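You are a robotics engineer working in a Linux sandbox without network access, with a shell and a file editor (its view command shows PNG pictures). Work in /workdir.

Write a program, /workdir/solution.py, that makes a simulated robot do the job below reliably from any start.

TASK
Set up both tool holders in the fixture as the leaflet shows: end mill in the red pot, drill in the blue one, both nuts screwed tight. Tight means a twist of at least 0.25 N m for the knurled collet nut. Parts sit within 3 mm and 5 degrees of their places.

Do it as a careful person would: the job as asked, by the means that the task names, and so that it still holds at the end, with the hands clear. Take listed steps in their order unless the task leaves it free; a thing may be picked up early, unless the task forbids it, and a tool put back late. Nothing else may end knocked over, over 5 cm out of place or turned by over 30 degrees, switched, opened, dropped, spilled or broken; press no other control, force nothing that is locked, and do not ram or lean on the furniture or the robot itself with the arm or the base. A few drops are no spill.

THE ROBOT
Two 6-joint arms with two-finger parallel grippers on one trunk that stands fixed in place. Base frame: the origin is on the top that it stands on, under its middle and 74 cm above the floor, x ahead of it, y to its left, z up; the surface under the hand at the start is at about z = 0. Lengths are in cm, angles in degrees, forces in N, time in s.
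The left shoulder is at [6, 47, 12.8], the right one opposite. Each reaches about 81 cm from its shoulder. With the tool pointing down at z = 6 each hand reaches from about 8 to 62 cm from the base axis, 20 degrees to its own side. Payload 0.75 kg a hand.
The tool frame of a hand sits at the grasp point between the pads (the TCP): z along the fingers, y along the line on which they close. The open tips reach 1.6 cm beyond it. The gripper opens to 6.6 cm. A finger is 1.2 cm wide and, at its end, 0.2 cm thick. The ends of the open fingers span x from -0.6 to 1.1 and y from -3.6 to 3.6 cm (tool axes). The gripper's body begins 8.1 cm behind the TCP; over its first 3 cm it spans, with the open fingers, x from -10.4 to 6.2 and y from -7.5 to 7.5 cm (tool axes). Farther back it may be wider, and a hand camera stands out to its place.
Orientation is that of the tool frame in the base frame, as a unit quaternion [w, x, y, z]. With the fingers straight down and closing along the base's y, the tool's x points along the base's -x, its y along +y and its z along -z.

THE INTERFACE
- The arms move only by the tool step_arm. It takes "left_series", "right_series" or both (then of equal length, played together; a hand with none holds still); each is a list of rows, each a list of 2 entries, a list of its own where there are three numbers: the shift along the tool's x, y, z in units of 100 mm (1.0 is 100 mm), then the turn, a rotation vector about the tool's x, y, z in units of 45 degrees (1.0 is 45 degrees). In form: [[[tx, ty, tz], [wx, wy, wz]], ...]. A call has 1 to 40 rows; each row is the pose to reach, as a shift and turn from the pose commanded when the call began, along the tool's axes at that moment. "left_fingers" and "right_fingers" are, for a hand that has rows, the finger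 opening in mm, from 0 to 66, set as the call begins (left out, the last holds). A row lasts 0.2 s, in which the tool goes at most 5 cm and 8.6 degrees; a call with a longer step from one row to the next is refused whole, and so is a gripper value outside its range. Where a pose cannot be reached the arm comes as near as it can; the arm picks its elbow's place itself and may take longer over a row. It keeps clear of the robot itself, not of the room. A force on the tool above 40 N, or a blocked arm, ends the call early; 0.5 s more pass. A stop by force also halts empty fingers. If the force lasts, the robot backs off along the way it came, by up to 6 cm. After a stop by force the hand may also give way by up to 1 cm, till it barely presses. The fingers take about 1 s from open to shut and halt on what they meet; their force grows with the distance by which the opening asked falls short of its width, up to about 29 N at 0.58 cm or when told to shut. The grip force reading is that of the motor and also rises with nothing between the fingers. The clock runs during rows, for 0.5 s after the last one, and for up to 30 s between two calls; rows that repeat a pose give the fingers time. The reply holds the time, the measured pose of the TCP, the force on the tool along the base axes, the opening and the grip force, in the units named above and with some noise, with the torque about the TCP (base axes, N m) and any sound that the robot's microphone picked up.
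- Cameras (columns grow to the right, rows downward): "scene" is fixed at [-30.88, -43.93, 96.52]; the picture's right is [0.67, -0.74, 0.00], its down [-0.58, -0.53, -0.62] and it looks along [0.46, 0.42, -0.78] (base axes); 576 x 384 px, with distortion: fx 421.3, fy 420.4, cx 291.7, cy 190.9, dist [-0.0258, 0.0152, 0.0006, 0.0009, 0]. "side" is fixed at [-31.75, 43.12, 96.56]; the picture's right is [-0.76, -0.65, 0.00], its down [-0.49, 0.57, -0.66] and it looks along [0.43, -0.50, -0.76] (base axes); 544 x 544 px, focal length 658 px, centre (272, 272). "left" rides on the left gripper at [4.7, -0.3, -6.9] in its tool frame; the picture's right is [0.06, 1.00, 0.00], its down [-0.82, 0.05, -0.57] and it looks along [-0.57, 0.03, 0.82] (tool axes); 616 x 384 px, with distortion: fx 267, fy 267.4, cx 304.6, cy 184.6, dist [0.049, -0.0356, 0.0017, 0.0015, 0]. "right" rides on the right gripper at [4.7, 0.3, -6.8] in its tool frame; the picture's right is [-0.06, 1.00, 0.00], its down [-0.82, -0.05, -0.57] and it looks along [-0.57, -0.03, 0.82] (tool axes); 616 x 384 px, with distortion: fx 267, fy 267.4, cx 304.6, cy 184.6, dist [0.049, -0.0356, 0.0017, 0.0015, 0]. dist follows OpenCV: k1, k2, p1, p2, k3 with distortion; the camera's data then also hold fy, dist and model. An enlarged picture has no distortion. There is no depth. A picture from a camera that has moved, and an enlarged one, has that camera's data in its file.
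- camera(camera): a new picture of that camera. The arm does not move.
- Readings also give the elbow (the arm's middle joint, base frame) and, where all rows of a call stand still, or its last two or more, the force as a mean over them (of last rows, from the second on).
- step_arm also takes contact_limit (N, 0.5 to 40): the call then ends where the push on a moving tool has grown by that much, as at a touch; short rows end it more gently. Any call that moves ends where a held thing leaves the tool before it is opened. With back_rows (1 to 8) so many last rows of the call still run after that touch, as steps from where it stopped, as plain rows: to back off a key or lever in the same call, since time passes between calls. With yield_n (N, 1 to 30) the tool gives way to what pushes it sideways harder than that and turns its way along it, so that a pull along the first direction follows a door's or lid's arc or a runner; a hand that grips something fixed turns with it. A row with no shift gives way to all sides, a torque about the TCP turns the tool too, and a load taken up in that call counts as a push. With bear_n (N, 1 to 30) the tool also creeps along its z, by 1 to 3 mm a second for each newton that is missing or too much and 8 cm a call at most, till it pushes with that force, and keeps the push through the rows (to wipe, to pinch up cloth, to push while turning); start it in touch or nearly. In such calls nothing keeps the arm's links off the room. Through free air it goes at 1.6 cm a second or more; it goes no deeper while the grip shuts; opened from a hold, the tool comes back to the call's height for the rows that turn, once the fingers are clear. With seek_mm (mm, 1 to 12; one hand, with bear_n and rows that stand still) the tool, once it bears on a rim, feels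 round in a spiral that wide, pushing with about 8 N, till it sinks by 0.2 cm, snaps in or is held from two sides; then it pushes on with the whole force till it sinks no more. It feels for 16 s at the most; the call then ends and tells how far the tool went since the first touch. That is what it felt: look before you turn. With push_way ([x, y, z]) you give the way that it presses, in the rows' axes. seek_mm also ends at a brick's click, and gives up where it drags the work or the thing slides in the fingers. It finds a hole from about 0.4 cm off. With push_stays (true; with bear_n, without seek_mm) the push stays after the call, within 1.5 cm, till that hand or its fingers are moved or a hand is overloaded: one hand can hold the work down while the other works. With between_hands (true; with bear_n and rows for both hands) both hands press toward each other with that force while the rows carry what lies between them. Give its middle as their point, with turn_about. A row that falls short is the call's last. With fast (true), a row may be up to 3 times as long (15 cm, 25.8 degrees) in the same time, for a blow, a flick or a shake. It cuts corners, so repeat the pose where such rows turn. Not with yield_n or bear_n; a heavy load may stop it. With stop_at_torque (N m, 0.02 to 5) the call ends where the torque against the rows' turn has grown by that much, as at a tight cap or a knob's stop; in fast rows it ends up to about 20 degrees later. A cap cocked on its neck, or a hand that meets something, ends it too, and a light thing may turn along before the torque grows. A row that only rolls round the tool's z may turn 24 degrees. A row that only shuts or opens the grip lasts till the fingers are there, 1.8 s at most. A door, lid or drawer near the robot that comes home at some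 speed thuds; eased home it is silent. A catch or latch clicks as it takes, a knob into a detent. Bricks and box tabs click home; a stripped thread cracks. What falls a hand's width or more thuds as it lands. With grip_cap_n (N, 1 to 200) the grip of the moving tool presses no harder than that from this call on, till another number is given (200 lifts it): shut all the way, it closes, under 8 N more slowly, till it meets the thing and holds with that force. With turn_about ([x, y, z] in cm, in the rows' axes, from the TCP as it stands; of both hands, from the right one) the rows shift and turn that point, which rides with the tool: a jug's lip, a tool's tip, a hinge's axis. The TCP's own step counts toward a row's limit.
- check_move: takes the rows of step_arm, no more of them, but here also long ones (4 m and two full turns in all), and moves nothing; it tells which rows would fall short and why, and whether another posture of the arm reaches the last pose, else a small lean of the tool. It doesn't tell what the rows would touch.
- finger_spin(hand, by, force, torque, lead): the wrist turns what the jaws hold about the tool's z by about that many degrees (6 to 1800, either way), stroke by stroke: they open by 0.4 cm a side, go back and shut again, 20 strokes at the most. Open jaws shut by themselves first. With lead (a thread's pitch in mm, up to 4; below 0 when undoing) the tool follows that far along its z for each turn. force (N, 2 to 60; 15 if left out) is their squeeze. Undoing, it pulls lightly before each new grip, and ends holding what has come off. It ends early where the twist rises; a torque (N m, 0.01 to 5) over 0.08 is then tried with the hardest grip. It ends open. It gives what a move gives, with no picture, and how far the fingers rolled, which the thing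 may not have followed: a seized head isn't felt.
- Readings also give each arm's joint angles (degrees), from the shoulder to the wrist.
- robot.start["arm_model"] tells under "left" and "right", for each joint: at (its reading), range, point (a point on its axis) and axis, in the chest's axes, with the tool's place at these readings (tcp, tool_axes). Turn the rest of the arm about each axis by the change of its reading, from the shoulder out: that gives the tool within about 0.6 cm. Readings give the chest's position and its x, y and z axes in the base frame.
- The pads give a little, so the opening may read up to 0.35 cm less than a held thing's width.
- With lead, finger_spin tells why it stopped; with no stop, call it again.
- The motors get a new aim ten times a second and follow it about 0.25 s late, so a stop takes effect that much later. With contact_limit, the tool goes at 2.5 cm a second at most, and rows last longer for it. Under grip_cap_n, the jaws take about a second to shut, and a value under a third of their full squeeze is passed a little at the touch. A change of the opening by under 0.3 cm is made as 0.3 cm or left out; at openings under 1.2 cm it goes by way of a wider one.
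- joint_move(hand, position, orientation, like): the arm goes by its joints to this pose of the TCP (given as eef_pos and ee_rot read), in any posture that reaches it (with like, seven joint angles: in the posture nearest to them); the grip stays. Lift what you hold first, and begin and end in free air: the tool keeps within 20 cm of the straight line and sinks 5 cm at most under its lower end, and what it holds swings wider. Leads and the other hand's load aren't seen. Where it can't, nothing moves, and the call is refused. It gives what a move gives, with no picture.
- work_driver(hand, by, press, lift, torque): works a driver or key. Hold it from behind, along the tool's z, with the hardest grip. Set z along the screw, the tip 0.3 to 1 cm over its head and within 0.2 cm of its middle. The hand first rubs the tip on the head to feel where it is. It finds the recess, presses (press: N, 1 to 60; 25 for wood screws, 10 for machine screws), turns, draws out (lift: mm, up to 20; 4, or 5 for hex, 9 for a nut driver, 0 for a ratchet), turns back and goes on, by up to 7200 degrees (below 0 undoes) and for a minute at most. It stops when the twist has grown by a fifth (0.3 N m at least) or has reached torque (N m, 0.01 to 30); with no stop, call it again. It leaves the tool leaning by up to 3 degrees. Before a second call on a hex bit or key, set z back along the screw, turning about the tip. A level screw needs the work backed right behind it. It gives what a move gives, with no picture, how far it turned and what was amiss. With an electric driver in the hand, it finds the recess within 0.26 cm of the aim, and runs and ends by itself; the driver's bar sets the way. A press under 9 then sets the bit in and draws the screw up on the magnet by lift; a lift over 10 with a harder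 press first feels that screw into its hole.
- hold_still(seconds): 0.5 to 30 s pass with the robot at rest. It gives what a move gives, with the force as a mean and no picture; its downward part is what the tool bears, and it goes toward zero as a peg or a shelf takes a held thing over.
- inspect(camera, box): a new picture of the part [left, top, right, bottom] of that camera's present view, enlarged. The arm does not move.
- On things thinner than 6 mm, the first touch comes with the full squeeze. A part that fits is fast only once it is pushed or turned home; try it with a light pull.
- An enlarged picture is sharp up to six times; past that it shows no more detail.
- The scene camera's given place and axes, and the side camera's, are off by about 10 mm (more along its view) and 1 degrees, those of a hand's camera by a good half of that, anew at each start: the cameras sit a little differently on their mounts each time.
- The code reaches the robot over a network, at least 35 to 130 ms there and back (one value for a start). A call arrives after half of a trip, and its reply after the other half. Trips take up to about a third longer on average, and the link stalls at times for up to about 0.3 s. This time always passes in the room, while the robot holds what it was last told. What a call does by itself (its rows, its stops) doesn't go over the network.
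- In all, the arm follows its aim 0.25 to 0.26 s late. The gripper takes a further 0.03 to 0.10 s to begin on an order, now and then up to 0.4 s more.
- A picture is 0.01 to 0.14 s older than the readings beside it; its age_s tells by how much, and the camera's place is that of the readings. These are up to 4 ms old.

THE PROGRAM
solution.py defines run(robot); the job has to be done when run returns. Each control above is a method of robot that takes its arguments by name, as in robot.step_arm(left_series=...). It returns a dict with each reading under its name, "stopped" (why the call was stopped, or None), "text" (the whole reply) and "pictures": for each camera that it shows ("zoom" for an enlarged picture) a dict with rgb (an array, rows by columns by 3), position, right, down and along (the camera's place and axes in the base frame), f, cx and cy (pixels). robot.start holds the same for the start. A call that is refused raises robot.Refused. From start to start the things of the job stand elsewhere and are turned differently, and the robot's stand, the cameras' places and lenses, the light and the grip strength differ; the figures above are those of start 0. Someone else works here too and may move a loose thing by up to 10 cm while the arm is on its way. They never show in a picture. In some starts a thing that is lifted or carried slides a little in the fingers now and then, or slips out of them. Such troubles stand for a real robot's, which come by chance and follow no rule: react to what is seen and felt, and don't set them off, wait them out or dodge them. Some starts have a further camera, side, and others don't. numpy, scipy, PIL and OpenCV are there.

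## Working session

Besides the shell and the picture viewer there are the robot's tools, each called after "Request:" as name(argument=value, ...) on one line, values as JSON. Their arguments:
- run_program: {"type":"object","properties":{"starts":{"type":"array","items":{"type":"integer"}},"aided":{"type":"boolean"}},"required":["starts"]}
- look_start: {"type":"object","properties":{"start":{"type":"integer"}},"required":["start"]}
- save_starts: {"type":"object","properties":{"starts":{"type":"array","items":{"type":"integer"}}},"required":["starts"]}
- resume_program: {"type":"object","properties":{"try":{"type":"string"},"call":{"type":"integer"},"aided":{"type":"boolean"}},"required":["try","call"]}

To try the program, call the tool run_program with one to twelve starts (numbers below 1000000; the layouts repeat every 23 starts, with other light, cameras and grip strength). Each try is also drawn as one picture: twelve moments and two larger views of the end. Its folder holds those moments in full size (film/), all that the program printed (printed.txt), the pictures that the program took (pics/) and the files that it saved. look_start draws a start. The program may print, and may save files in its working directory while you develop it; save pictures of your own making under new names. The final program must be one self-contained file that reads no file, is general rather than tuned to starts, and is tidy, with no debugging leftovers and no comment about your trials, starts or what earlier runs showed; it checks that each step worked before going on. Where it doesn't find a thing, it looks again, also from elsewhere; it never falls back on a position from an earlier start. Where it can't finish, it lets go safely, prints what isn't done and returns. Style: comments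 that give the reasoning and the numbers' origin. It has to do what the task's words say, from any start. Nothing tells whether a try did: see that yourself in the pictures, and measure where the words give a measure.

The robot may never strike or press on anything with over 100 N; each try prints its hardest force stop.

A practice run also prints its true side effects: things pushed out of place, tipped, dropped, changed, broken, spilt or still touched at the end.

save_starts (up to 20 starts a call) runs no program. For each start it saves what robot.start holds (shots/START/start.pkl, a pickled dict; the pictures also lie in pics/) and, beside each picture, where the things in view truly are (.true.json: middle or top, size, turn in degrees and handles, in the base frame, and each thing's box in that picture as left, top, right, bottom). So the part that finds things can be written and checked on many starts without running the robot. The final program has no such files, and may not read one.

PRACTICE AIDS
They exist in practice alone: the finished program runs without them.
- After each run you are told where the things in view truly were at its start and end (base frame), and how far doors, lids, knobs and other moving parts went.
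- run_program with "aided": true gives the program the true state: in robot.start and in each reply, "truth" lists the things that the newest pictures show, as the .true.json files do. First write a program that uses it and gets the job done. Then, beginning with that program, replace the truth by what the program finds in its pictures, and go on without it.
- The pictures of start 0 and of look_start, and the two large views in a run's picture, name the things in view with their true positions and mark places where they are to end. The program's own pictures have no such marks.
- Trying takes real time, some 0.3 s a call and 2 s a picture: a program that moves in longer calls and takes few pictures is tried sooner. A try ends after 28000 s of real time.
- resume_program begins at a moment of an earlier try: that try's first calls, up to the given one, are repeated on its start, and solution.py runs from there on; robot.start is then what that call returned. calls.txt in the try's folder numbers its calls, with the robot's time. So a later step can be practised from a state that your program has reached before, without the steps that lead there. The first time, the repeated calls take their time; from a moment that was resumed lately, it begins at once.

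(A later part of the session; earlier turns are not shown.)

```bash
cd /workdir; cat src/70_job*
```

```text
# ---------------------------------------------------------------------------------------------
# The job.
# ---------------------------------------------------------------------------------------------

# Heights of a part's lower end over the table when it is in place, and the highest at which it
# counts as put in: a holder may still rest on the keys, a nut on the start of its thread.
SEATS = {'holder': (1.9, 3.1), 'collet': (12.6, 12.95), 'cutter': (11.4, 12.0), 'nut': (13.8, 15.1)}
ON_KEYS = 2.7  # The same height, for a holder whose slots have not found the keys.
BY_NOSE = Hold(11.9, 3.2, 1.2, 0)
BY_KNURL = Hold(1.0, 4.12, 0.9, 0, aside=0.0)  # To be spun, a nut has to be on the wrist's axis.
# N m. 0.25 is asked for; the readings include 0.08 of the wrist's friction and scatter by 0.04.
ENOUGH, AMPLE = 0.37, 0.48


class Job(Hands):
    """Each step is checked before the next is begun, and done again where it has failed."""

    # -- checking -----------------------------------------------------------------------------

    def height(self, name):
        return self.things[name].T[2, 3]

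    def off_axis(self, name):
        return np.linalg.norm((self.things[name].middle - self.over_pot(name, 0)[:3, 3])[:2])

    def stands(self, name, highest, lean=9 * DEG):
        """Whether a part, as last seen, is upright on its pot's axis and no higher than that."""
        upright = angle_between(self.things[name].T[:3, 2], Z) < lean
        return upright and self.off_axis(name) < 0.7 and self.height(name) < highest

    def inspect(self, name):
        """Look at a part's pot from two sides. True if the part is in it."""
        solid, (lowest, highest) = KINDS[name].solid, SEATS[name[1]]
        thing = self.things[name] = Thing(solid, self.over_pot(name, min(self.height(name), highest)))
        if solid is HOLDER:
            views = self.look_down_on(name)
        else:
            views = [self.look_over(self.use(self.right), name, (), 30 * DEG)]
            views.append(self.look_over(self.right, name, views, 30 * DEG))
        others = self.known(name)
        for view in views:
            view.place()
            view.expect([TABLE] + others)
        poses = np.array([self.over_pot(name, z) for z in np.arange(lowest - 0.3, highest + 2.5, 0.1)])
        spread = np.diag([0.15, 0.15, 0.1, 0.03, 0.03, 0.06])
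        guess, score = polish(solid, poses[np.argsort(-rate(solid, poses, views, 5))[:4]], views, spread)
        # A holder's slots have few edges, so each turn is given a fit of its own.
        fits = [Fit(solid, T, views, others, spread, (4, 2, 2)) for T in guess @ turns_of(solid)]
        fit = max(fits, key=lambda fit: fit.count * (fit.support - 0.35))
        thing.T = fit.T
        # A holder is much of a colour with the pot behind it, so its edges decide. The other parts
        # rate 0.55 or more in two views and agree in colour; an empty place rates under 0.3.
        if solid is HOLDER:
            return fit.support > 0.5 and self.stands(name, highest)
        share = agreement(solid, np.array([fit.T] * len(views)), views, KINDS[name].mark)
        return score > 0.4 and share > -0.2 and self.stands(name, highest)

    def look_down_on(self, name):
        """Two pictures from above a pot, a quarter turn apart: one of them shows a holder's slot."""
        views, tools = [], self.turning_plan(name, BY_NOSE, np.arange(0, 360, 15) * DEG, 90 * DEG)[1]
        for tool in tools[[0, -1]]:
            self.travel(self.right, self.right.solve(tool @ pose(-HOVER * Z)), opening=WIDE_OPEN)
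            views.append(self.look(self.right))
        return views

    # -- putting parts in ---------------------------------------------------------------------

    def lower_to(self, name, z, speed, most=0.9):
        """Lower the held part till its foot is at z. Returns how far short of that it stops.

        Slack in the joints accounts for up to 0.6 cm. What lands on a rim stops shorter still,
        and the soft arm then presses with some 10 N a centimetre."""
        arm = self.grasp.arm
        short = self.lower(arm, (arm.tool @ self.held[name])[2, 3] - z, speed)
        if short > most:
            raise Stuck(f'the {describe(name)} did not go in')
        return short

    def guess_aside(self, arm, name):
        """A cutter has about a millimetre of play. After misses, the aim goes out on a spiral,
        which is drawn out along the line of sight, as the camera judges distance worst."""
        aside = rotate(spin(Z, 2.4 * self.misses), 0.09 * np.sqrt(self.misses) * X)
        sight = rotate(arm.tool, unit(self.held[name][:3, 3] - arm.mount[:3, 3])) * (1, 1, 0)
        return aside * (1 - 0.6 * sight @ sight) + 2.2 * sight * (sight @ aside)

    def insert(self, name):
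        """Carry the held part over its pot, line it up, feel and see that it enters, and let go."""
        arm, way = self.grasp.arm, WAYS_IN[name[1]]
        q = self.posture(arm, name, self.grasp.hold, self.held[name], 0.3)[0]
        if q is None:
            self.put_down(arm, name)
            raise Stuck(f'the {describe(name)} cannot be held over its pot like that')
        self.travel(arm, q, 15)
        self.line_up(arm, name, way.over, 0.25)
        friction = np.inf
        if way.near < way.over:
            self.lower_to(name, way.near, 3)
            friction = arm.borne
            self.line_up(arm, name, way.near, way.tolerance, self.guess_aside(arm, name))
        self.lower_to(name, way.entered, 2)
        # A cutter on the rim gives way in the pads; but it bears 11 N or more beyond the friction.
        if name[1] == 'cutter' and arm.borne > friction + 7:
            raise Stuck(f'the {describe(name)} did not go in')
        if way.home < way.entered:
            self.lower_to(name, way.home, 3, 1.4)
        self.measure(arm, name)
        if not self.stands(name, way.home + 1.6):
            raise Stuck(f'the {describe(name)} has not gone in straight')
        self.let_go(arm)
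        self.withdraw(arm)

    # -- turning ------------------------------------------------------------------------------

    def turning_plan(self, name, hold, ends, sweep):
        """Poses of the right hand, from above on a part in its pot, along a clockwise sweep that
        ends at the best of these angles to the keys; and before them the room that the arm has."""
        arm, plans = self.use(self.right), []
        others = [thing for key, thing in self.things.items() if key[0] != name[0]] + ROOM
        for end in ends:
            turns = spin(Z, end + np.linspace(sweep, 0, 14))
            tools = self.over_pot(name, self.height(name)) @ turns @ inverse(grip_for(hold, 0))
            qs = arm.solve(np.concatenate([[tools[0] @ pose(-HOVER * Z)], tools]))
            if np.isfinite(qs).all() and np.abs(np.diff(qs, axis=0)).max() < 40 * DEG:
                room = arm.clearance(qs, others, hold.width + 1.4).min()
                plans.append((np.abs(qs[:, 5]).max() - 3 * min(room, 1.5), room, tools))
        if not plans:
            raise Stuck(f'the right hand cannot turn the {describe(name)}')
        return min(plans, key=lambda plan: plan[0])[1:]

    def reach_round(self, name, hold, tool):
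        """Bring the right hand's open fingers down round a part in its pot."""
        arm, fixture = self.right, self.things['fixture'].T
        self.grasp = Grasp(arm, hold, grip_for(hold, 0), hold.width + 1.4)
        self.travel(arm, arm.solve(tool @ pose(-HOVER * Z)), opening=self.grasp.opening)
        if not self.look(arm).anchored:
            raise Unanchored('the fixture is not to be seen where it was')
        if np.abs(self.things['fixture'].T - fixture).max() > 0.1:
            raise Stuck('the fixture has moved')
        self.move(arm, arm.line(tool), 5, free=False)
        if arm.settle(pad(hold), place(tool, pad(hold)), 0.08) > 0.3:
            raise Stuck(f'the fingers did not get down to the {describe(name)}')

    def seat_holder(self, name):
        """Lift a holder off the keys, turn its slots over them and set it down.

        The slots have 1 mm of play, the taper on the keys 2.5 mm: merely twisted, a holder catches
        on one key and wedges. So the pads close across the slots and centre it."""
        arm, thing = self.right, self.things[name]
        thing.T = pose((ON_KEYS - self.height(name)) * Z) @ thing.T
        off = wrap(heading((inverse(self.over_pot(name, 0)) @ thing.T)[:3, 0]), np.pi)
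        tools = self.turning_plan(name, BY_NOSE, (0, np.pi), off)[1]
        self.reach_round(name, BY_NOSE, tools[0])
        self.grip(self.grasp, name)
        self.move(arm, arm.solve(pose(0.7 * Z) @ np.concatenate([tools[:1], tools])), 5, free=False)
        view = self.look(arm)
        hinge = view.tool @ pose(pad(BY_NOSE))
        spread = freedom(HOLDER, thing.T, hinge, np.array([0.15, 0.03, 0.15, 0.01, 3 * DEG, 3 * DEG]))
        T = Fit(HOLDER, thing.T, [view], self.known(name), spread).T
        self.held[name] = inverse(view.tool) @ T
        arm.nudge(np.eye(6)[5] * wrap(heading((inverse(self.over_pot(name, 0)) @ T)[:3, 0]), np.pi))
        self.lower_to(name, 3.1, 2)
        slots = 7.3  # Their lower end, over the holder's foot.
        arm.settle(place(self.held[name], slots * Z), self.over_pot(name, 3.1 + slots)[:3, 3], 0.04, 0.05)
        # If it lands on the keys after all, small twists to and fro find the slots.
        if self.lower_to(name, SEATS['holder'][0] - 0.1, 2, np.inf) > 0.5:
            for turn in (5, -10, 13, -16, 8):
                arm.roll(turn * DEG, 2 * DEG)
                if (arm.tool @ self.held[name])[2, 3] < 2.2:
                    break
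        thing.T = arm.tool @ self.held[name]
        self.let_go(arm)
        self.withdraw(arm)

    def tighten(self, name):
        """Screw a nut down, stroke by stroke. Its thread is 7 mm long, with a pitch of 1.5 mm.

        A stop on torque acts 0.3 s late and the fixture is loose, so the strokes are slow."""
        arm = self.right
        for sweep in np.array([234, 180, 130, 80]) * DEG:
            room, tools = self.turning_plan(name, BY_KNURL, np.arange(0, 360, 15) * DEG, sweep)
            if room > 0.8:
                break
        self.reach_round(name, BY_KNURL, tools[0])
        start, snug, twists = arm.q[5], False, []
        for _ in range(int(8 * 2 * np.pi / sweep) + 4):
            arm.fingers(0, 200 if snug else 14)
            if not -0.4 < arm.opening - BY_KNURL.width < 0.25:
                raise Stuck(f'the fingers missed the {describe(name)}')
            if snug:
                twists.append(self.twist_home(arm))
                snug = twists[-1] > 0.2
                if max(twists) > (AMPLE if len(twists) < 4 else ENOUGH):
                    print(f'the {describe(name)} holds {max(twists):.2f} N m by the reading')
                    self.tight.append(name)
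                    break
            else:
                arm.roll(sweep, 6.5 * DEG, stop_at_torque=0.15)
                snug = bool(arm.reply['stopped'])
            arm.roll(start - arm.q[5], wait=3, opening=self.grasp.opening)
            # A weak grip slides on the knurl. Set 2 mm off the middle, the pads' edges bite into it.
            point = pad(BY_KNURL) - 0.2 * X * (snug and len(twists) > 0)
            if arm.settle(point, place(tools[0], pad(BY_KNURL)), 0.1) > 0.4:
                raise Stuck(f'the hand has strayed from the {describe(name)}')
        arm.fingers(self.grasp.opening)
        self.withdraw(arm)
        if name not in self.tight:
            raise Stuck(f'the {describe(name)} does not get tight')

    def twist_home(self, arm):
        """Turn on a degree at a time, till the twist is ample. Returns the most that was held.

        The pads slide on the knurl's ridges and bite between them, so it may take 45 degrees.
        If the fingers close by 3 mm meanwhile, they are slipping off the nut's side."""
        twists, best = [0, 0], 0
        while len(twists) < 47 and best <= AMPLE and arm.opening > BY_KNURL.width - 0.3:
            twists.append(arm.roll(1 * DEG))
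            best = max(best, np.mean(twists[-3:]))
        return best

    # -- keeping on ---------------------------------------------------------------------------

    def get_clear(self):
        """Lift what is held away from all else, and see how it sits; or take empty fingers away."""
        arm = self.active
        for name in list(self.held):
            arm.fingers(0)
            T = self.things[name].T = arm.tool @ self.held[name]
            skin = place(T, KINDS[name].solid.skin)
            if min(thing.gap(skin).min() for thing in self.known(name) + [TABLE]) < 1.2:
                path = self.lift_path(self.grasp._replace(grip=self.held[name]), name, T)
                if arm.opening > 0.5 * self.grasp.hold.width and path is not None:
                    self.move(arm, path, 5, free=False)
            self.measure(arm, name)
        if self.grasp and not self.held and arm.clearance(arm.q[None], self.known())[0] < 1.5:
            arm.fingers(max(self.grasp.opening, arm.opening))
            self.withdraw(arm)

    def recover(self, name, trouble):
        """After a step has failed, get clear and look again at whatever is in doubt."""
        self.get_clear()
        if isinstance(trouble, Unanchored):
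            views = []
            while len(views) < 3 and not any(view.anchored for view in views):
                views.append(self.look_at_fixture(self.active, views))
        for held in list(self.held):
            if held != name or self.misses >= (10 if name[1] == 'cutter' else 4):
                self.put_down(self.active, held)
        if not self.held and (name not in self.things or self.off_axis(name) > 4):
            self.find(name)

    def advance(self, name):
        """Take the next step with a part."""
        if name not in self.things:
            return self.find(name)
        if name in self.held:
            return self.insert(name)
        if self.off_axis(name) < 4:
            if not (self.inspect(name) or self.inspect(name)):
                self.find(name)
            # A holder that rests on both keys stands 0.9 cm too high; on one, it leans by 4 degrees.
            elif name[1] == 'holder' and not self.stands(name, 2.2, 2 * DEG):
                return self.seat_holder(name)
            elif name[1] == 'nut' and name not in self.tight:
                return self.tighten(name)
            else:
                return self.done.append(name)
        return self.fetch(name)

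    def install(self, name):
        """Keep on with a part till it is seen to be in place, or seems beyond saving."""
        self.failures, trouble = 0, None
        for _ in range(24):
            try:
                if trouble:
                    self.recover(name, trouble)
                self.advance(name)
                trouble = None
            except Stuck as error:
                print(error)
                trouble, self.failures, self.misses = error, self.failures + (not self.held), self.misses + 1
            if name in self.done or isinstance(trouble, Lost) or self.failures > 6:
                break
        self.free_hand()

    def free_hand(self):
        """Put down what is still held."""
        for _ in range(3):
            with suppress(Stuck):
                self.get_clear()
                for name in list(self.held):
                    self.put_down(self.active, name)
                return

    def survey(self):
        """Calibrate both arms, and find everything before anything is touched."""
        for arm in (self.right, self.left):
            self.get_bearings(self.use(arm))
        parts = [(colour, part) for part in ('collet', 'cutter', 'nut') for colour in POT_X]
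        for name in ['leaflet', 'stand', ('red', 'holder'), ('blue', 'holder'), 'board'] + parts:
            with suppress(Stuck):
                self.find(name)

    def assemble(self):
        """The leaflet's steps in their order. The left arm reaches the farther pot first, while
        the nearer one is still empty. The holders are alike, so the handier one goes first."""
        colours = sorted(POT_X, key=lambda colour: -np.linalg.norm(
            (self.over_pot((colour,), 0) - self.left.shoulder)[:3, 3]))
        first, second = ((colour, 'holder') for colour in colours)
        if first in self.things and second in self.things and self.choose(first, True) is None:
            self.things[first], self.things[second] = self.things[second], self.things[first]
        # What fails at first is tried once more, when the bench is emptier.
        for _ in range(2):
            ready = colours
            for part in SEATS:
                for colour in ready:
                    if not self.held and (colour, part) not in self.done:
                        self.install((colour, part))
                ready = [colour for colour in ready if (colour, part) in self.done]


def run(robot):
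    job = Job(robot)
    try:
        job.survey()
        job.assemble()
    except (Stuck, robot.Refused) as trouble:
        print(trouble)
    with suppress(robot.Refused):
        job.free_hand()
        for arm in (job.right, job.left):
            with suppress(Stuck):
                job.park(arm)
    missing = [describe(name) for name in product(POT_X, SEATS) if name not in job.done]
    print('Not done: ' + ', '.join(missing) if missing else 'Both tool holders are set up.')
```

```bash
cd /workdir; cat src/40_arm*; cat src/00_head*
```

```text
# ---------------------------------------------------------------------------------------------
# The arms. Lengths, ranges and joint order are those of robot.start["arm_model"].
# Joints: waist, shoulder, elbow, forearm roll, wrist pitch, wrist roll.
# ---------------------------------------------------------------------------------------------

UPPER_ARM, FOREARM, HAND = np.array([5.955, 0, 30]), 30.0, 20.0
JOINT_AXES = (2, 1, 1, 2, 1, 2)
LINKS = pose([(0, 0, 0), (0, 0, 0), UPPER_ARM, (0, 0, FOREARM), (0, 0, 0), (0, 0, 0)])
# The ranges, less 4 degrees so that an aim may lead the joint. The elbow, straight at 11
# degrees, is kept bent.
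LOWEST = np.array([-171, -100, 24, -171, -101, -171]) * DEG
HIGHEST = np.array([171, 66, 174, 171, 122, 171]) * DEG
WIDE_OPEN = 6.6


def link_frames(q):
    """The frames of the six links and of the tool, seen from the shoulder."""
    frames, T = [], np.eye(4)
    for j, axis in enumerate(JOINT_AXES):
        a, b = (axis + 1) % 3, (axis + 2) % 3
        link = np.tile(LINKS[j], q.shape[:-1] + (1, 1))
        link[..., a, a] = link[..., b, b] = np.cos(q[..., j])
        link[..., b, a] = np.sin(q[..., j])
        link[..., a, b] = -link[..., b, a]
        T = T @ link
        frames.append(T)
    return np.stack(frames + [T @ pose(HAND * Z)], -3)


def joint_angles(T):
    """Joints for tool poses seen from the shoulder, elbow up and wrist bent down; nan if too far."""
    wrist = T[..., :3, 3] - HAND * T[..., :3, 2]
    out, far = np.hypot(wrist[..., 0], wrist[..., 1]), np.linalg.norm(wrist, axis=-1)
    length, bend = np.linalg.norm(UPPER_ARM), np.arctan2(UPPER_ARM[0], UPPER_ARM[2])
    cosine = (far ** 2 + length ** 2 - FOREARM ** 2) / (2 * far * length)
    upper = np.arctan2(out, wrist[..., 2]) - np.arccos(np.clip(cosine, -1, 1))
    fore = np.arctan2(out - length * np.sin(upper), wrist[..., 2] - length * np.cos(upper))
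    M = inverse(spin(Z, heading(wrist)) @ spin(Y, fore)) @ T
    q = np.stack([heading(wrist), upper - bend, fore - upper + bend, heading(M[..., :2, 2]),
                  np.arccos(np.clip(M[..., 2, 2], -1, 1)), np.arctan2(M[..., 2, 1], -M[..., 2, 0])], -1)
    return np.where(np.abs(cosine)[..., None] < 1, q, np.nan)


def jacobian(frames):
    """Twist of the tool (shift of the TCP, turn) per radian of each joint, one joint a row."""
    axes = np.stack([frames[..., j, :3, axis] for j, axis in enumerate(JOINT_AXES)], -2)
    return np.concatenate([np.cross(axes, frames[..., 6:, :3, 3] - frames[..., :6, :3, 3]), axes], -1)


def gravity_torques(q, load):
    """N m on each joint. Link masses (kg) are rough; the calibration scales what they cause."""
    frames = link_frames(q)
    axes, torques = jacobian(frames)[..., 3:], 0
    for link, middle, mass in ((1, (3, 0, 21), 0.8), (2, (0, 0, 16), 0.75), (5, (-1, 0, 10), 0.8),
                               (5, (0, 0, HAND), load)):
        lever = place(frames[..., link, :, :], middle)[..., None, :] - frames[..., :6, :3, 3]
        arm = (np.cross(Z, lever) * axes).sum(-1) * (np.arange(6) <= link)
        torques = torques + 0.098 * np.asarray(mass)[..., None] * arm
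    return torques


def told_camera(picture):
    axes = np.array([picture[axis] for axis in ('right', 'down', 'along')]).T
    return pose(picture['position'], Rotation.from_matrix(axes).as_rotvec())


def balls(points, radius):
    points = np.asarray(points, float).reshape(-1, 3)
    return np.c_[points, np.full(len(points), radius)]


@lru_cache(maxsize=32)
def body_balls(opening):
    """Balls (x, y, z, radius) that cover the upper arm, the forearm and the hand, by frame."""
    upper = np.vstack([balls(grid((0,), (0,), (14, 18, 22, 26)), 2.2),
                       balls(grid((0, 3, 6), (-1.8, 1.8), (30,)), 2.2)])
    fore = balls(grid((0,), (0,), np.linspace(2, 30, 8)), 4)
    fingers = []
    for back in (0, 0.4, 0.8, 1.3, 1.9, 2.6, 3.4, 4.3, 5.3, 6.4, 7.5, 8.7):
        low, high = finger_corners(back)[[0, 3]]
        counts = np.ceil((high - low)[:2] / (0.5 + 0.15 * back)).astype(int) + 1
        section = grid(*map(np.linspace, low[:2], high[:2], counts), low[2:])
        fingers.append(section[((section == low) | (section == high))[:, :2].any(1)])
    fingers = np.vstack(fingers) + (0, opening / 2, 0)
    # The body is the box that the robot's description gives; then the wrist motor and the camera.
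    body = grid(np.linspace(-9.2, 5, 9), np.linspace(-6.3, 6.3, 8), (-9.3, -11.5))
    hand = [balls([fingers, fingers * (1, -1, 1)], 0), balls(body, 1.2),
            balls(grid((-4, 0), (-2, 2), (-15, -19)), 4), balls(grid((5.4,), (-1, 1), (-7.9,)), 2.3)]
    return {1: upper, 2: fore, 6: np.vstack(hand)}


class Arm:
    """One arm: what it reads, where it truly is, and how to make it go where it should.

    q always means joint readings. The readings are off by degrees, so true poses come from a
    model with joint offsets, give under load, and shifts of the foot and of the camera, which is
    fitted anew whenever the hand's camera sees the fixture."""

    # Expected sizes of the model's terms: offsets, give per N m, foot twist, camera twist.
    SPREAD = np.r_[[4 * DEG] * 6, np.array([0.01, 0.15, 0.2, 1, 1, 0.01]) * DEG,
                   [0.8] * 3, [0.7 * DEG] * 3, [0.04] * 3, [0.2 * DEG] * 3]

    def __init__(self, robot, side):
        self.robot, self.side = robot, side
        self.sign = 1 if side == 'left' else -1
        self.shoulder = pose((6, 47 * self.sign, 12.8))
        self.terms, self.sightings, self.load = np.zeros(24), [], 0.0
        self.read(robot.start)
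        self.lose_aim()
        picture = robot.start['pictures'][side]
        self.told_mount = inverse(self.nominal(self.q)) @ told_camera(picture)
        self.seat = self.mount = self.told_mount
        self.table_colour = table_colour(colour_features(picture['rgb']), np.array([-0.27, -0.09, 4.4]))
        self.first_view = View(picture, self)

    def nominal(self, q):
        return self.shoulder @ link_frames(q)[..., 6, :, :]

    def read(self, reply):
        """Take the readings. Joints and tool pose are both rounded, so they are averaged."""
        self.reply = reply
        q = np.delete(reply[self.side + '_joint angles'], 2) * DEG
        q *= np.where([1, 0, 0, 1, 0, 1], -self.sign, 1)
        frames = self.shoulder @ link_frames(q)
        turn = Rotation.from_quat(np.roll(reply[self.side + '_ee_rot'], -1))
        miss = np.r_[reply[self.side + '_eef_pos'] - frames[6, :3, 3],
                     (turn * Rotation.from_matrix(frames[6, :3, :3]).inv()).as_rotvec()]
        scale = 0.03 * DEG / np.r_[[0.01] * 3, [0.04 * DEG] * 3]
        J = jacobian(frames) * scale
        self.q = q + np.linalg.solve(J @ J.T + np.eye(6), J @ (miss * scale))
        self.opening = reply[self.side + '_grip_width']
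        self.borne = reply[self.side + '_ft_force'][2]

    # -- where the arm truly is ---------------------------------------------------------------

    def frames_at(self, q, load, terms=None):
        terms = self.terms if terms is None else terms
        true = q + terms[..., :6] + terms[..., 6:12] * gravity_torques(q, load)
        return (self.shoulder @ twist(terms[..., 12:18]))[..., None, :, :] @ link_frames(true)

    def tool_at(self, q, load):
        return self.frames_at(q, load)[..., 6, :, :]

    @property
    def tool(self):
        return self.tool_at(self.q, self.load)

    def solve(self, T):
        """The readings at which the tool truly is at T; nan where it cannot get there."""
        true = joint_angles(inverse(self.shoulder @ twist(self.terms[12:18])) @ T)
        q = true - self.terms[:6]
        for _ in range(2):
            q = true - self.terms[:6] - self.terms[6:12] * gravity_torques(q, self.load)
        # A nearly straight wrist would make the two roll joints whirl, so that is ruled out too.
        good = ((q > LOWEST) & (q < HIGHEST)).all(-1) & (q[..., 4] > 14 * DEG)
        return np.where(good[..., None], q, np.nan)

    def look(self, box=None):
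        if box is None:
            reply = self.robot.camera(camera=self.side)
        else:
            reply = self.robot.inspect(camera=self.side, box=box)
        picture = reply['pictures'][self.side if box is None else 'zoom']
        # The joints creep a little at rest; the picture's own data say where they are now.
        self.q = joint_angles(inverse(self.shoulder) @ told_camera(picture) @ inverse(self.told_mount))
        return View(picture, self)

    def find_mount(self, view):
        """Find where the camera sits on the hand, from the fingers in its picture."""
        edges, best = FingerEdges(view.opening), None
        # The mount is off by up to 1.5 cm, or 50 px, so the fit begins from the best of many shifts.
        shifts = grid(*[np.linspace(-1.6, 1.6, 17)] * 3)
        local = place(inverse(self.mount) @ pose(shifts), edges.rows[::3, :3])
        uv = view.project(local)
        along = view.project(local + 0.01 * rotate(inverse(self.mount), edges.rows[::3, 3:])) - uv
        u, v = np.moveaxis(np.clip(uv + 0.5, 0, view.size - 1).astype(int), -1, 0)
        distance = view.edge_distance[np.round(heading(along) / np.pi * 8).astype(int) % 8, v, u]
        for shift in shifts[np.argsort(np.minimum(distance, 8).mean(1, dtype=float))[:6]]:
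            fit = Fit(edges, view.tool @ pose(shift), [view], None,
                      np.diag([0.5] * 3 + [0.4 * DEG] * 3), reaches=(8, 5, 3, 2, 2))
            best = fit if best is None or fit.support > best.support else best
        if best.support > 0.7:
            self.seat = self.mount = inverse(best.T) @ view.T
            view.place()
        return best.support > 0.7

    def misfits(self, terms, stands):
        """For rows of model terms and fixture poses: the sightings' errors, in standard deviations.

        The model misses by about 0.5 mm and 0.15 degrees, but alike at like postures; so the
        newest sighting is trusted most, and the model is exact where the hand is now."""
        q, load, seen, covariance = map(np.array, zip(*self.sightings))
        apart = np.minimum(np.abs(q - q[-1]).max(1) / (20 * DEG), 1)
        apart[:-1] = np.maximum(apart[:-1], 0.4)
        miss = (0.1 + apart)[:, None] * np.r_[[0.05] * 3, [0.15 * DEG] * 3]
        whiten = np.linalg.inv(np.linalg.cholesky(covariance + miss[..., None] ** 2 * np.eye(6)))
        cameras = self.frames_at(q, load, terms)[..., 6, :, :] @ self.seat @ twist(terms[..., 18:])
        errors = (whiten @ untwist(inverse(cameras) @ stands @ inverse(seen))[..., None])[..., 0]
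        # A sighting that is over 5 deviations off is probably wrong, and counts for less.
        return (errors / np.sqrt(1 + (errors[0] ** 2).sum(1) / 25)[:, None]).reshape(len(terms), -1)

    def add_sighting(self, view, fit):
        """Note the fixture's pose in the camera's frame, with the covariance of a twist there."""
        lever = place(inverse(view.T), place(fit.T, FIXTURE.middle))
        R = view.T[:3, :3].T
        A = np.block([[R, np.cross(lever, R.T).T], [np.zeros((3, 3)), R]])
        covariance = A @ np.linalg.inv(fit.weight + np.eye(6) * 1e-2) @ A.T
        self.sightings.append((view.q, view.load, inverse(view.T) @ fit.T, covariance))

    # -- moving -------------------------------------------------------------------------------

    def lead(self, q, way):
        """How far the aims must lead the joints to drag them to q, each going its way (+1, -1).

        Measured with small steps: the soft servos sag with the torque on them, and friction,
        which grows with that torque, holds a joint till the aim is some tenths of a degree away."""
        torque = gravity_torques(q, self.load)
        sag = torque * (0, 0.2, 0.08, 0.4, 0.3, 0)
        band = np.array([0.16, 0.52, 0.1, 0.12, 0.19, 0.21]) + np.abs(torque) * (0, 0.09, 0.1, 0.09, 0, 0)
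        return (way * band - sag) * DEG

    def lose_aim(self):
        """After a stop the robot's own aim is unknown; begin again from the likeliest."""
        self.way, self.moves = np.zeros(6), 0
        self.aim = self.q + self.lead(self.q, self.way)

    def send(self, aims, opening=None, **options):
        """Play joint aims as rows. True unless the robot stopped early."""
        for first in range(0, len(aims), 40):
            chunk = aims[first:first + 40]
            steps = untwist(inverse(self.nominal(self.aim)) @ self.nominal(chunk))
            rows = (steps / np.repeat([10, 45 * DEG], 3)).reshape(-1, 2, 3).tolist()
            options[self.side + '_series'] = rows
            if opening is not None:
                options[self.side + '_fingers'] = float(np.clip(opening, 0, WIDE_OPEN) * 10)
            self.read(self.robot.step_arm(**options))
            if self.reply['stopped'] or 'out of reach' in self.reply['text']:
                self.lose_aim()
                return False
            self.aim = chunk[-1]
        return True

    def follow(self, path, speed=20.0, free=True, turning=None, **options):
        """Go through the joint waypoints at up to speed cm/s and turning degrees/s. Rows count from
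        the robot's own aim, which is never told: after a free move, the readings correct it."""
        path, aims, moved = np.vstack([self.q, path]), [self.aim], np.zeros(6, bool)
        # In fine work, a joint that goes on as it last went keeps the lead that it has now.
        onward = self.way * (not free)
        extra = self.aim - self.q - self.lead(self.q, self.way)
        for a, b in zip(path, path[1:]):
            moving = np.abs(b - a) > 0.02 * DEG
            self.way, moved = np.where(moving, np.sign(b - a), self.way), moved | moving
            leg = np.linspace(a, b, 2 + int(np.abs(b - a).max() / (2 * DEG)))
            leads = self.lead(leg, self.way) + extra * (self.way == onward)
            aims += list(np.where(moved, leg + leads, self.aim))
        aims = np.array(aims)
        poses = self.nominal(aims)
        steps = untwist(inverse(poses[:-1]) @ poses[1:])
        # A row lasts 0.2 s and may turn 8.6 degrees; slow moves turn more slowly too.
        turning = turning or min(37.5, 7.5 + 2.5 * speed)
        cost = np.maximum(np.linalg.norm(steps[:, :3], axis=1) / (0.2 * speed),
                          np.linalg.norm(steps[:, 3:], axis=1) / (0.2 * turning * DEG))
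        cost = np.r_[0, np.cumsum(cost + 1e-9)]
        # Easing in and out keeps the soft arm and what hangs in the fingers from swinging.
        count = int(np.ceil(cost[-1])) + 2
        pace = np.minimum(np.minimum(np.arange(count), np.arange(count)[::-1]) + 1, 3) / 3
        times = np.r_[np.cumsum(pace) / pace.sum(), 1] * cost[-1]
        done = self.send(np.array([np.interp(times, cost, joint) for joint in aims.T]).T, **options)
        if done and free:
            self.moves += 1
            self.aim = self.aim - moved * (path[-1] - self.q) / min(self.moves + 0.1, 3)
        return done

    def line(self, goal, start=None):
        """Joint waypoints along which the tool goes straight to the goal; nan where it cannot."""
        start = self.tool if start is None else start
        step = untwist(inverse(start) @ goal)
        count = 1 + int(max(np.linalg.norm(step[:3]) / 1.0, np.linalg.norm(step[3:]) / (4 * DEG)))
        return self.solve(start @ twist(np.linspace(0, 1, count + 1)[1:, None] * step))

    def slack(self, way):
        """How far the aims have to go, each its way, before the joints begin to follow."""
        lacking = way * (self.q + self.lead(self.q, way) - self.aim)
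        return np.maximum(lacking, 0.1 * DEG) * ((way != 0) & (way != self.way))

    def nudge(self, by):
        """Move the joints a little. The slack is only roughly known, so each nudge takes up half."""
        before, way = self.q, np.sign(by)
        done = self.send(np.tile(self.aim + by + way * self.slack(way) / 2, (2, 1)))
        self.way = np.where(way == 0, self.way, way * (way * (self.q - before) > 0.04 * DEG))
        return done

    def settle(self, point, target, tolerance, upward=0.4):
        """Bring a point that rides with the tool to the target. Returns the miss that is left.

        A joint that is moved lands about 0.06 degrees off, and farther if it has slack to take up;
        so the set of joints is chosen that leaves the least miss with that counted in. A miss in
        height counts by the factor upward, and a degree of tilt counts as 0.7 mm."""
        weights, spent = np.array([1, 1, upward, 4, 4, 4]), 0
        for _ in range(10):
            frames = self.frames_at(self.q, self.load)
            miss = np.r_[target - place(frames[6], point), 0, 0, 0] * weights
            # A miss of 1 cm, or nudges that add up to half as much again, mean something is in the way.
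            spent += np.linalg.norm(miss)
            if not tolerance < np.linalg.norm(miss) < 1.0 or spent > 1.5:
                break
            frames[6] = frames[6] @ pose(point)
            options = []
            for chosen in list(product((0, 1), repeat=6))[1:]:
                J = jacobian(frames) * np.outer(chosen, weights)
                by = np.linalg.solve(J @ J.T + np.eye(6), J @ miss)
                scatter = 0.06 * DEG + 0.2 * self.slack(np.sign(by))
                options.append((((by @ J - miss) ** 2).sum() + ((J * scatter[:, None]) ** 2).sum(), by))
            if not self.nudge(min(options, key=lambda option: option[0])[1]):
                break
        return np.linalg.norm((target - place(self.tool, point)) * weights[:3])

    def carry(self, mass):
        """With another load, the joints no longer stand at the edge of their slack."""
        self.load, self.way = mass, np.zeros(6)

    def fingers(self, opening, force=200):
        """Open to that many cm, or shut (0) with at most that many N."""
        return self.send(np.array([self.aim]), opening, grip_cap_n=force)

    def roll(self, angle, step=20 * DEG, wait=0, **options):
        """Turn the last joint alone, clockwise from behind, by at most step in each row. The first
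        rows wait for the fingers. Returns the twist in N m that the hand then holds against."""
        turns = np.linspace(0, angle, 1 + int(np.ceil(abs(angle) / step)))
        self.way[5] = np.sign(angle)
        self.send(self.aim + np.outer(np.pad(turns, (wait, 2), 'edge'), np.eye(6)[5]), **options)
        return -self.tool[:3, 2] @ self.reply[self.side + '_moment']

    def gaps(self, qs, things, opening=None, carried=None):
        """The arm's least gaps from the table, from itself and from each thing: a row for each,
        with a column for each of the postures qs.

        carried are more balls, in the tool's frame. The upper arm stands on the arm's own foot."""
        frames = self.frames_at(qs, self.load)
        body = dict(body_balls(round(self.opening if opening is None else opening, 1)))
        if carried is not None:
            body[6] = np.vstack([body[6], carried])
        points = np.concatenate([place(frames[:, link], b[:, :3]) for link, b in body.items()], 1)
        radii = np.concatenate([b[:, 3] for b in body.values()])
        # The robot refuses to bring a hand within about 6 cm of its own upper arm's axis.
        hand = place(inverse(frames[:, 1]) @ frames[:, 6], body[6][:, :3])
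        own = np.linalg.norm(hand - np.clip(hand[..., 2:], 0, 30) * Z, axis=-1) - body[6][:, 3] - 6
        rows = [thing.gap(points) - radii - thing.berth for thing in things]
        return np.array([row.min(1) for row in [points[..., 2] - radii, own] + rows])

    @property
    def altitude(self):
        """The height of the hand's lowest point over the table."""
        return self.gaps(self.q[None], [])[0, 0]

    def clearance(self, qs, things, opening=None, carried=None):
        return self.gaps(qs, things, opening, carried).min(0)


def calibrate(arms, fixture, free):
    """Fit the arms' models to their sightings, and with free also the fixture's place."""
    spread = np.r_[np.tile(Arm.SPREAD, len(arms)), np.array([10, 10, 1]) * (1 if free else 1e-6)]
    x = np.r_[np.concatenate([arm.terms for arm in arms]), 0, 0, 0] / spread
    trials = 1e-4 * np.vstack([0 * x, np.eye(len(x))])[:, None]

    def unpack(x):
        values = x * spread
        stand = fixture.T @ pose(values[..., -3:] * (1, 1, 0), values[..., -3:] * Z)
        return np.split(values[..., :-3], len(arms), -1), stand

    for _ in range(4):
        terms, stands = unpack(x + trials)
        errors = np.hstack([arm.misfits(own, stands) for arm, own in zip(arms, terms)])
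        J = (errors[1:] - errors[0]) / 1e-4
        x = x - np.linalg.solve(J @ J.T + np.eye(len(x)), J @ errors[0] + x)
    terms, fixture.T = unpack(x)
    for arm, own in zip(arms, terms):
        arm.terms, arm.mount = own, arm.seat @ twist(own[18:])
"""Set up two tool holders in the tightening fixture, in the order of the leaflet.

Lengths are in cm and angles in radians unless a name or comment says otherwise. A pose is a
4x4 matrix. The world frame is the robot's base frame, with the table top at z = 0.
"""
from collections import namedtuple
from contextlib import suppress
from copy import copy
from functools import cached_property, lru_cache
from itertools import product

import cv2
import numpy as np
from scipy.spatial import ConvexHull
from scipy.spatial.transform import Rotation

DEG = np.pi / 180
X, Y, Z = np.eye(3)
RNG = np.random.default_rng(0)
```

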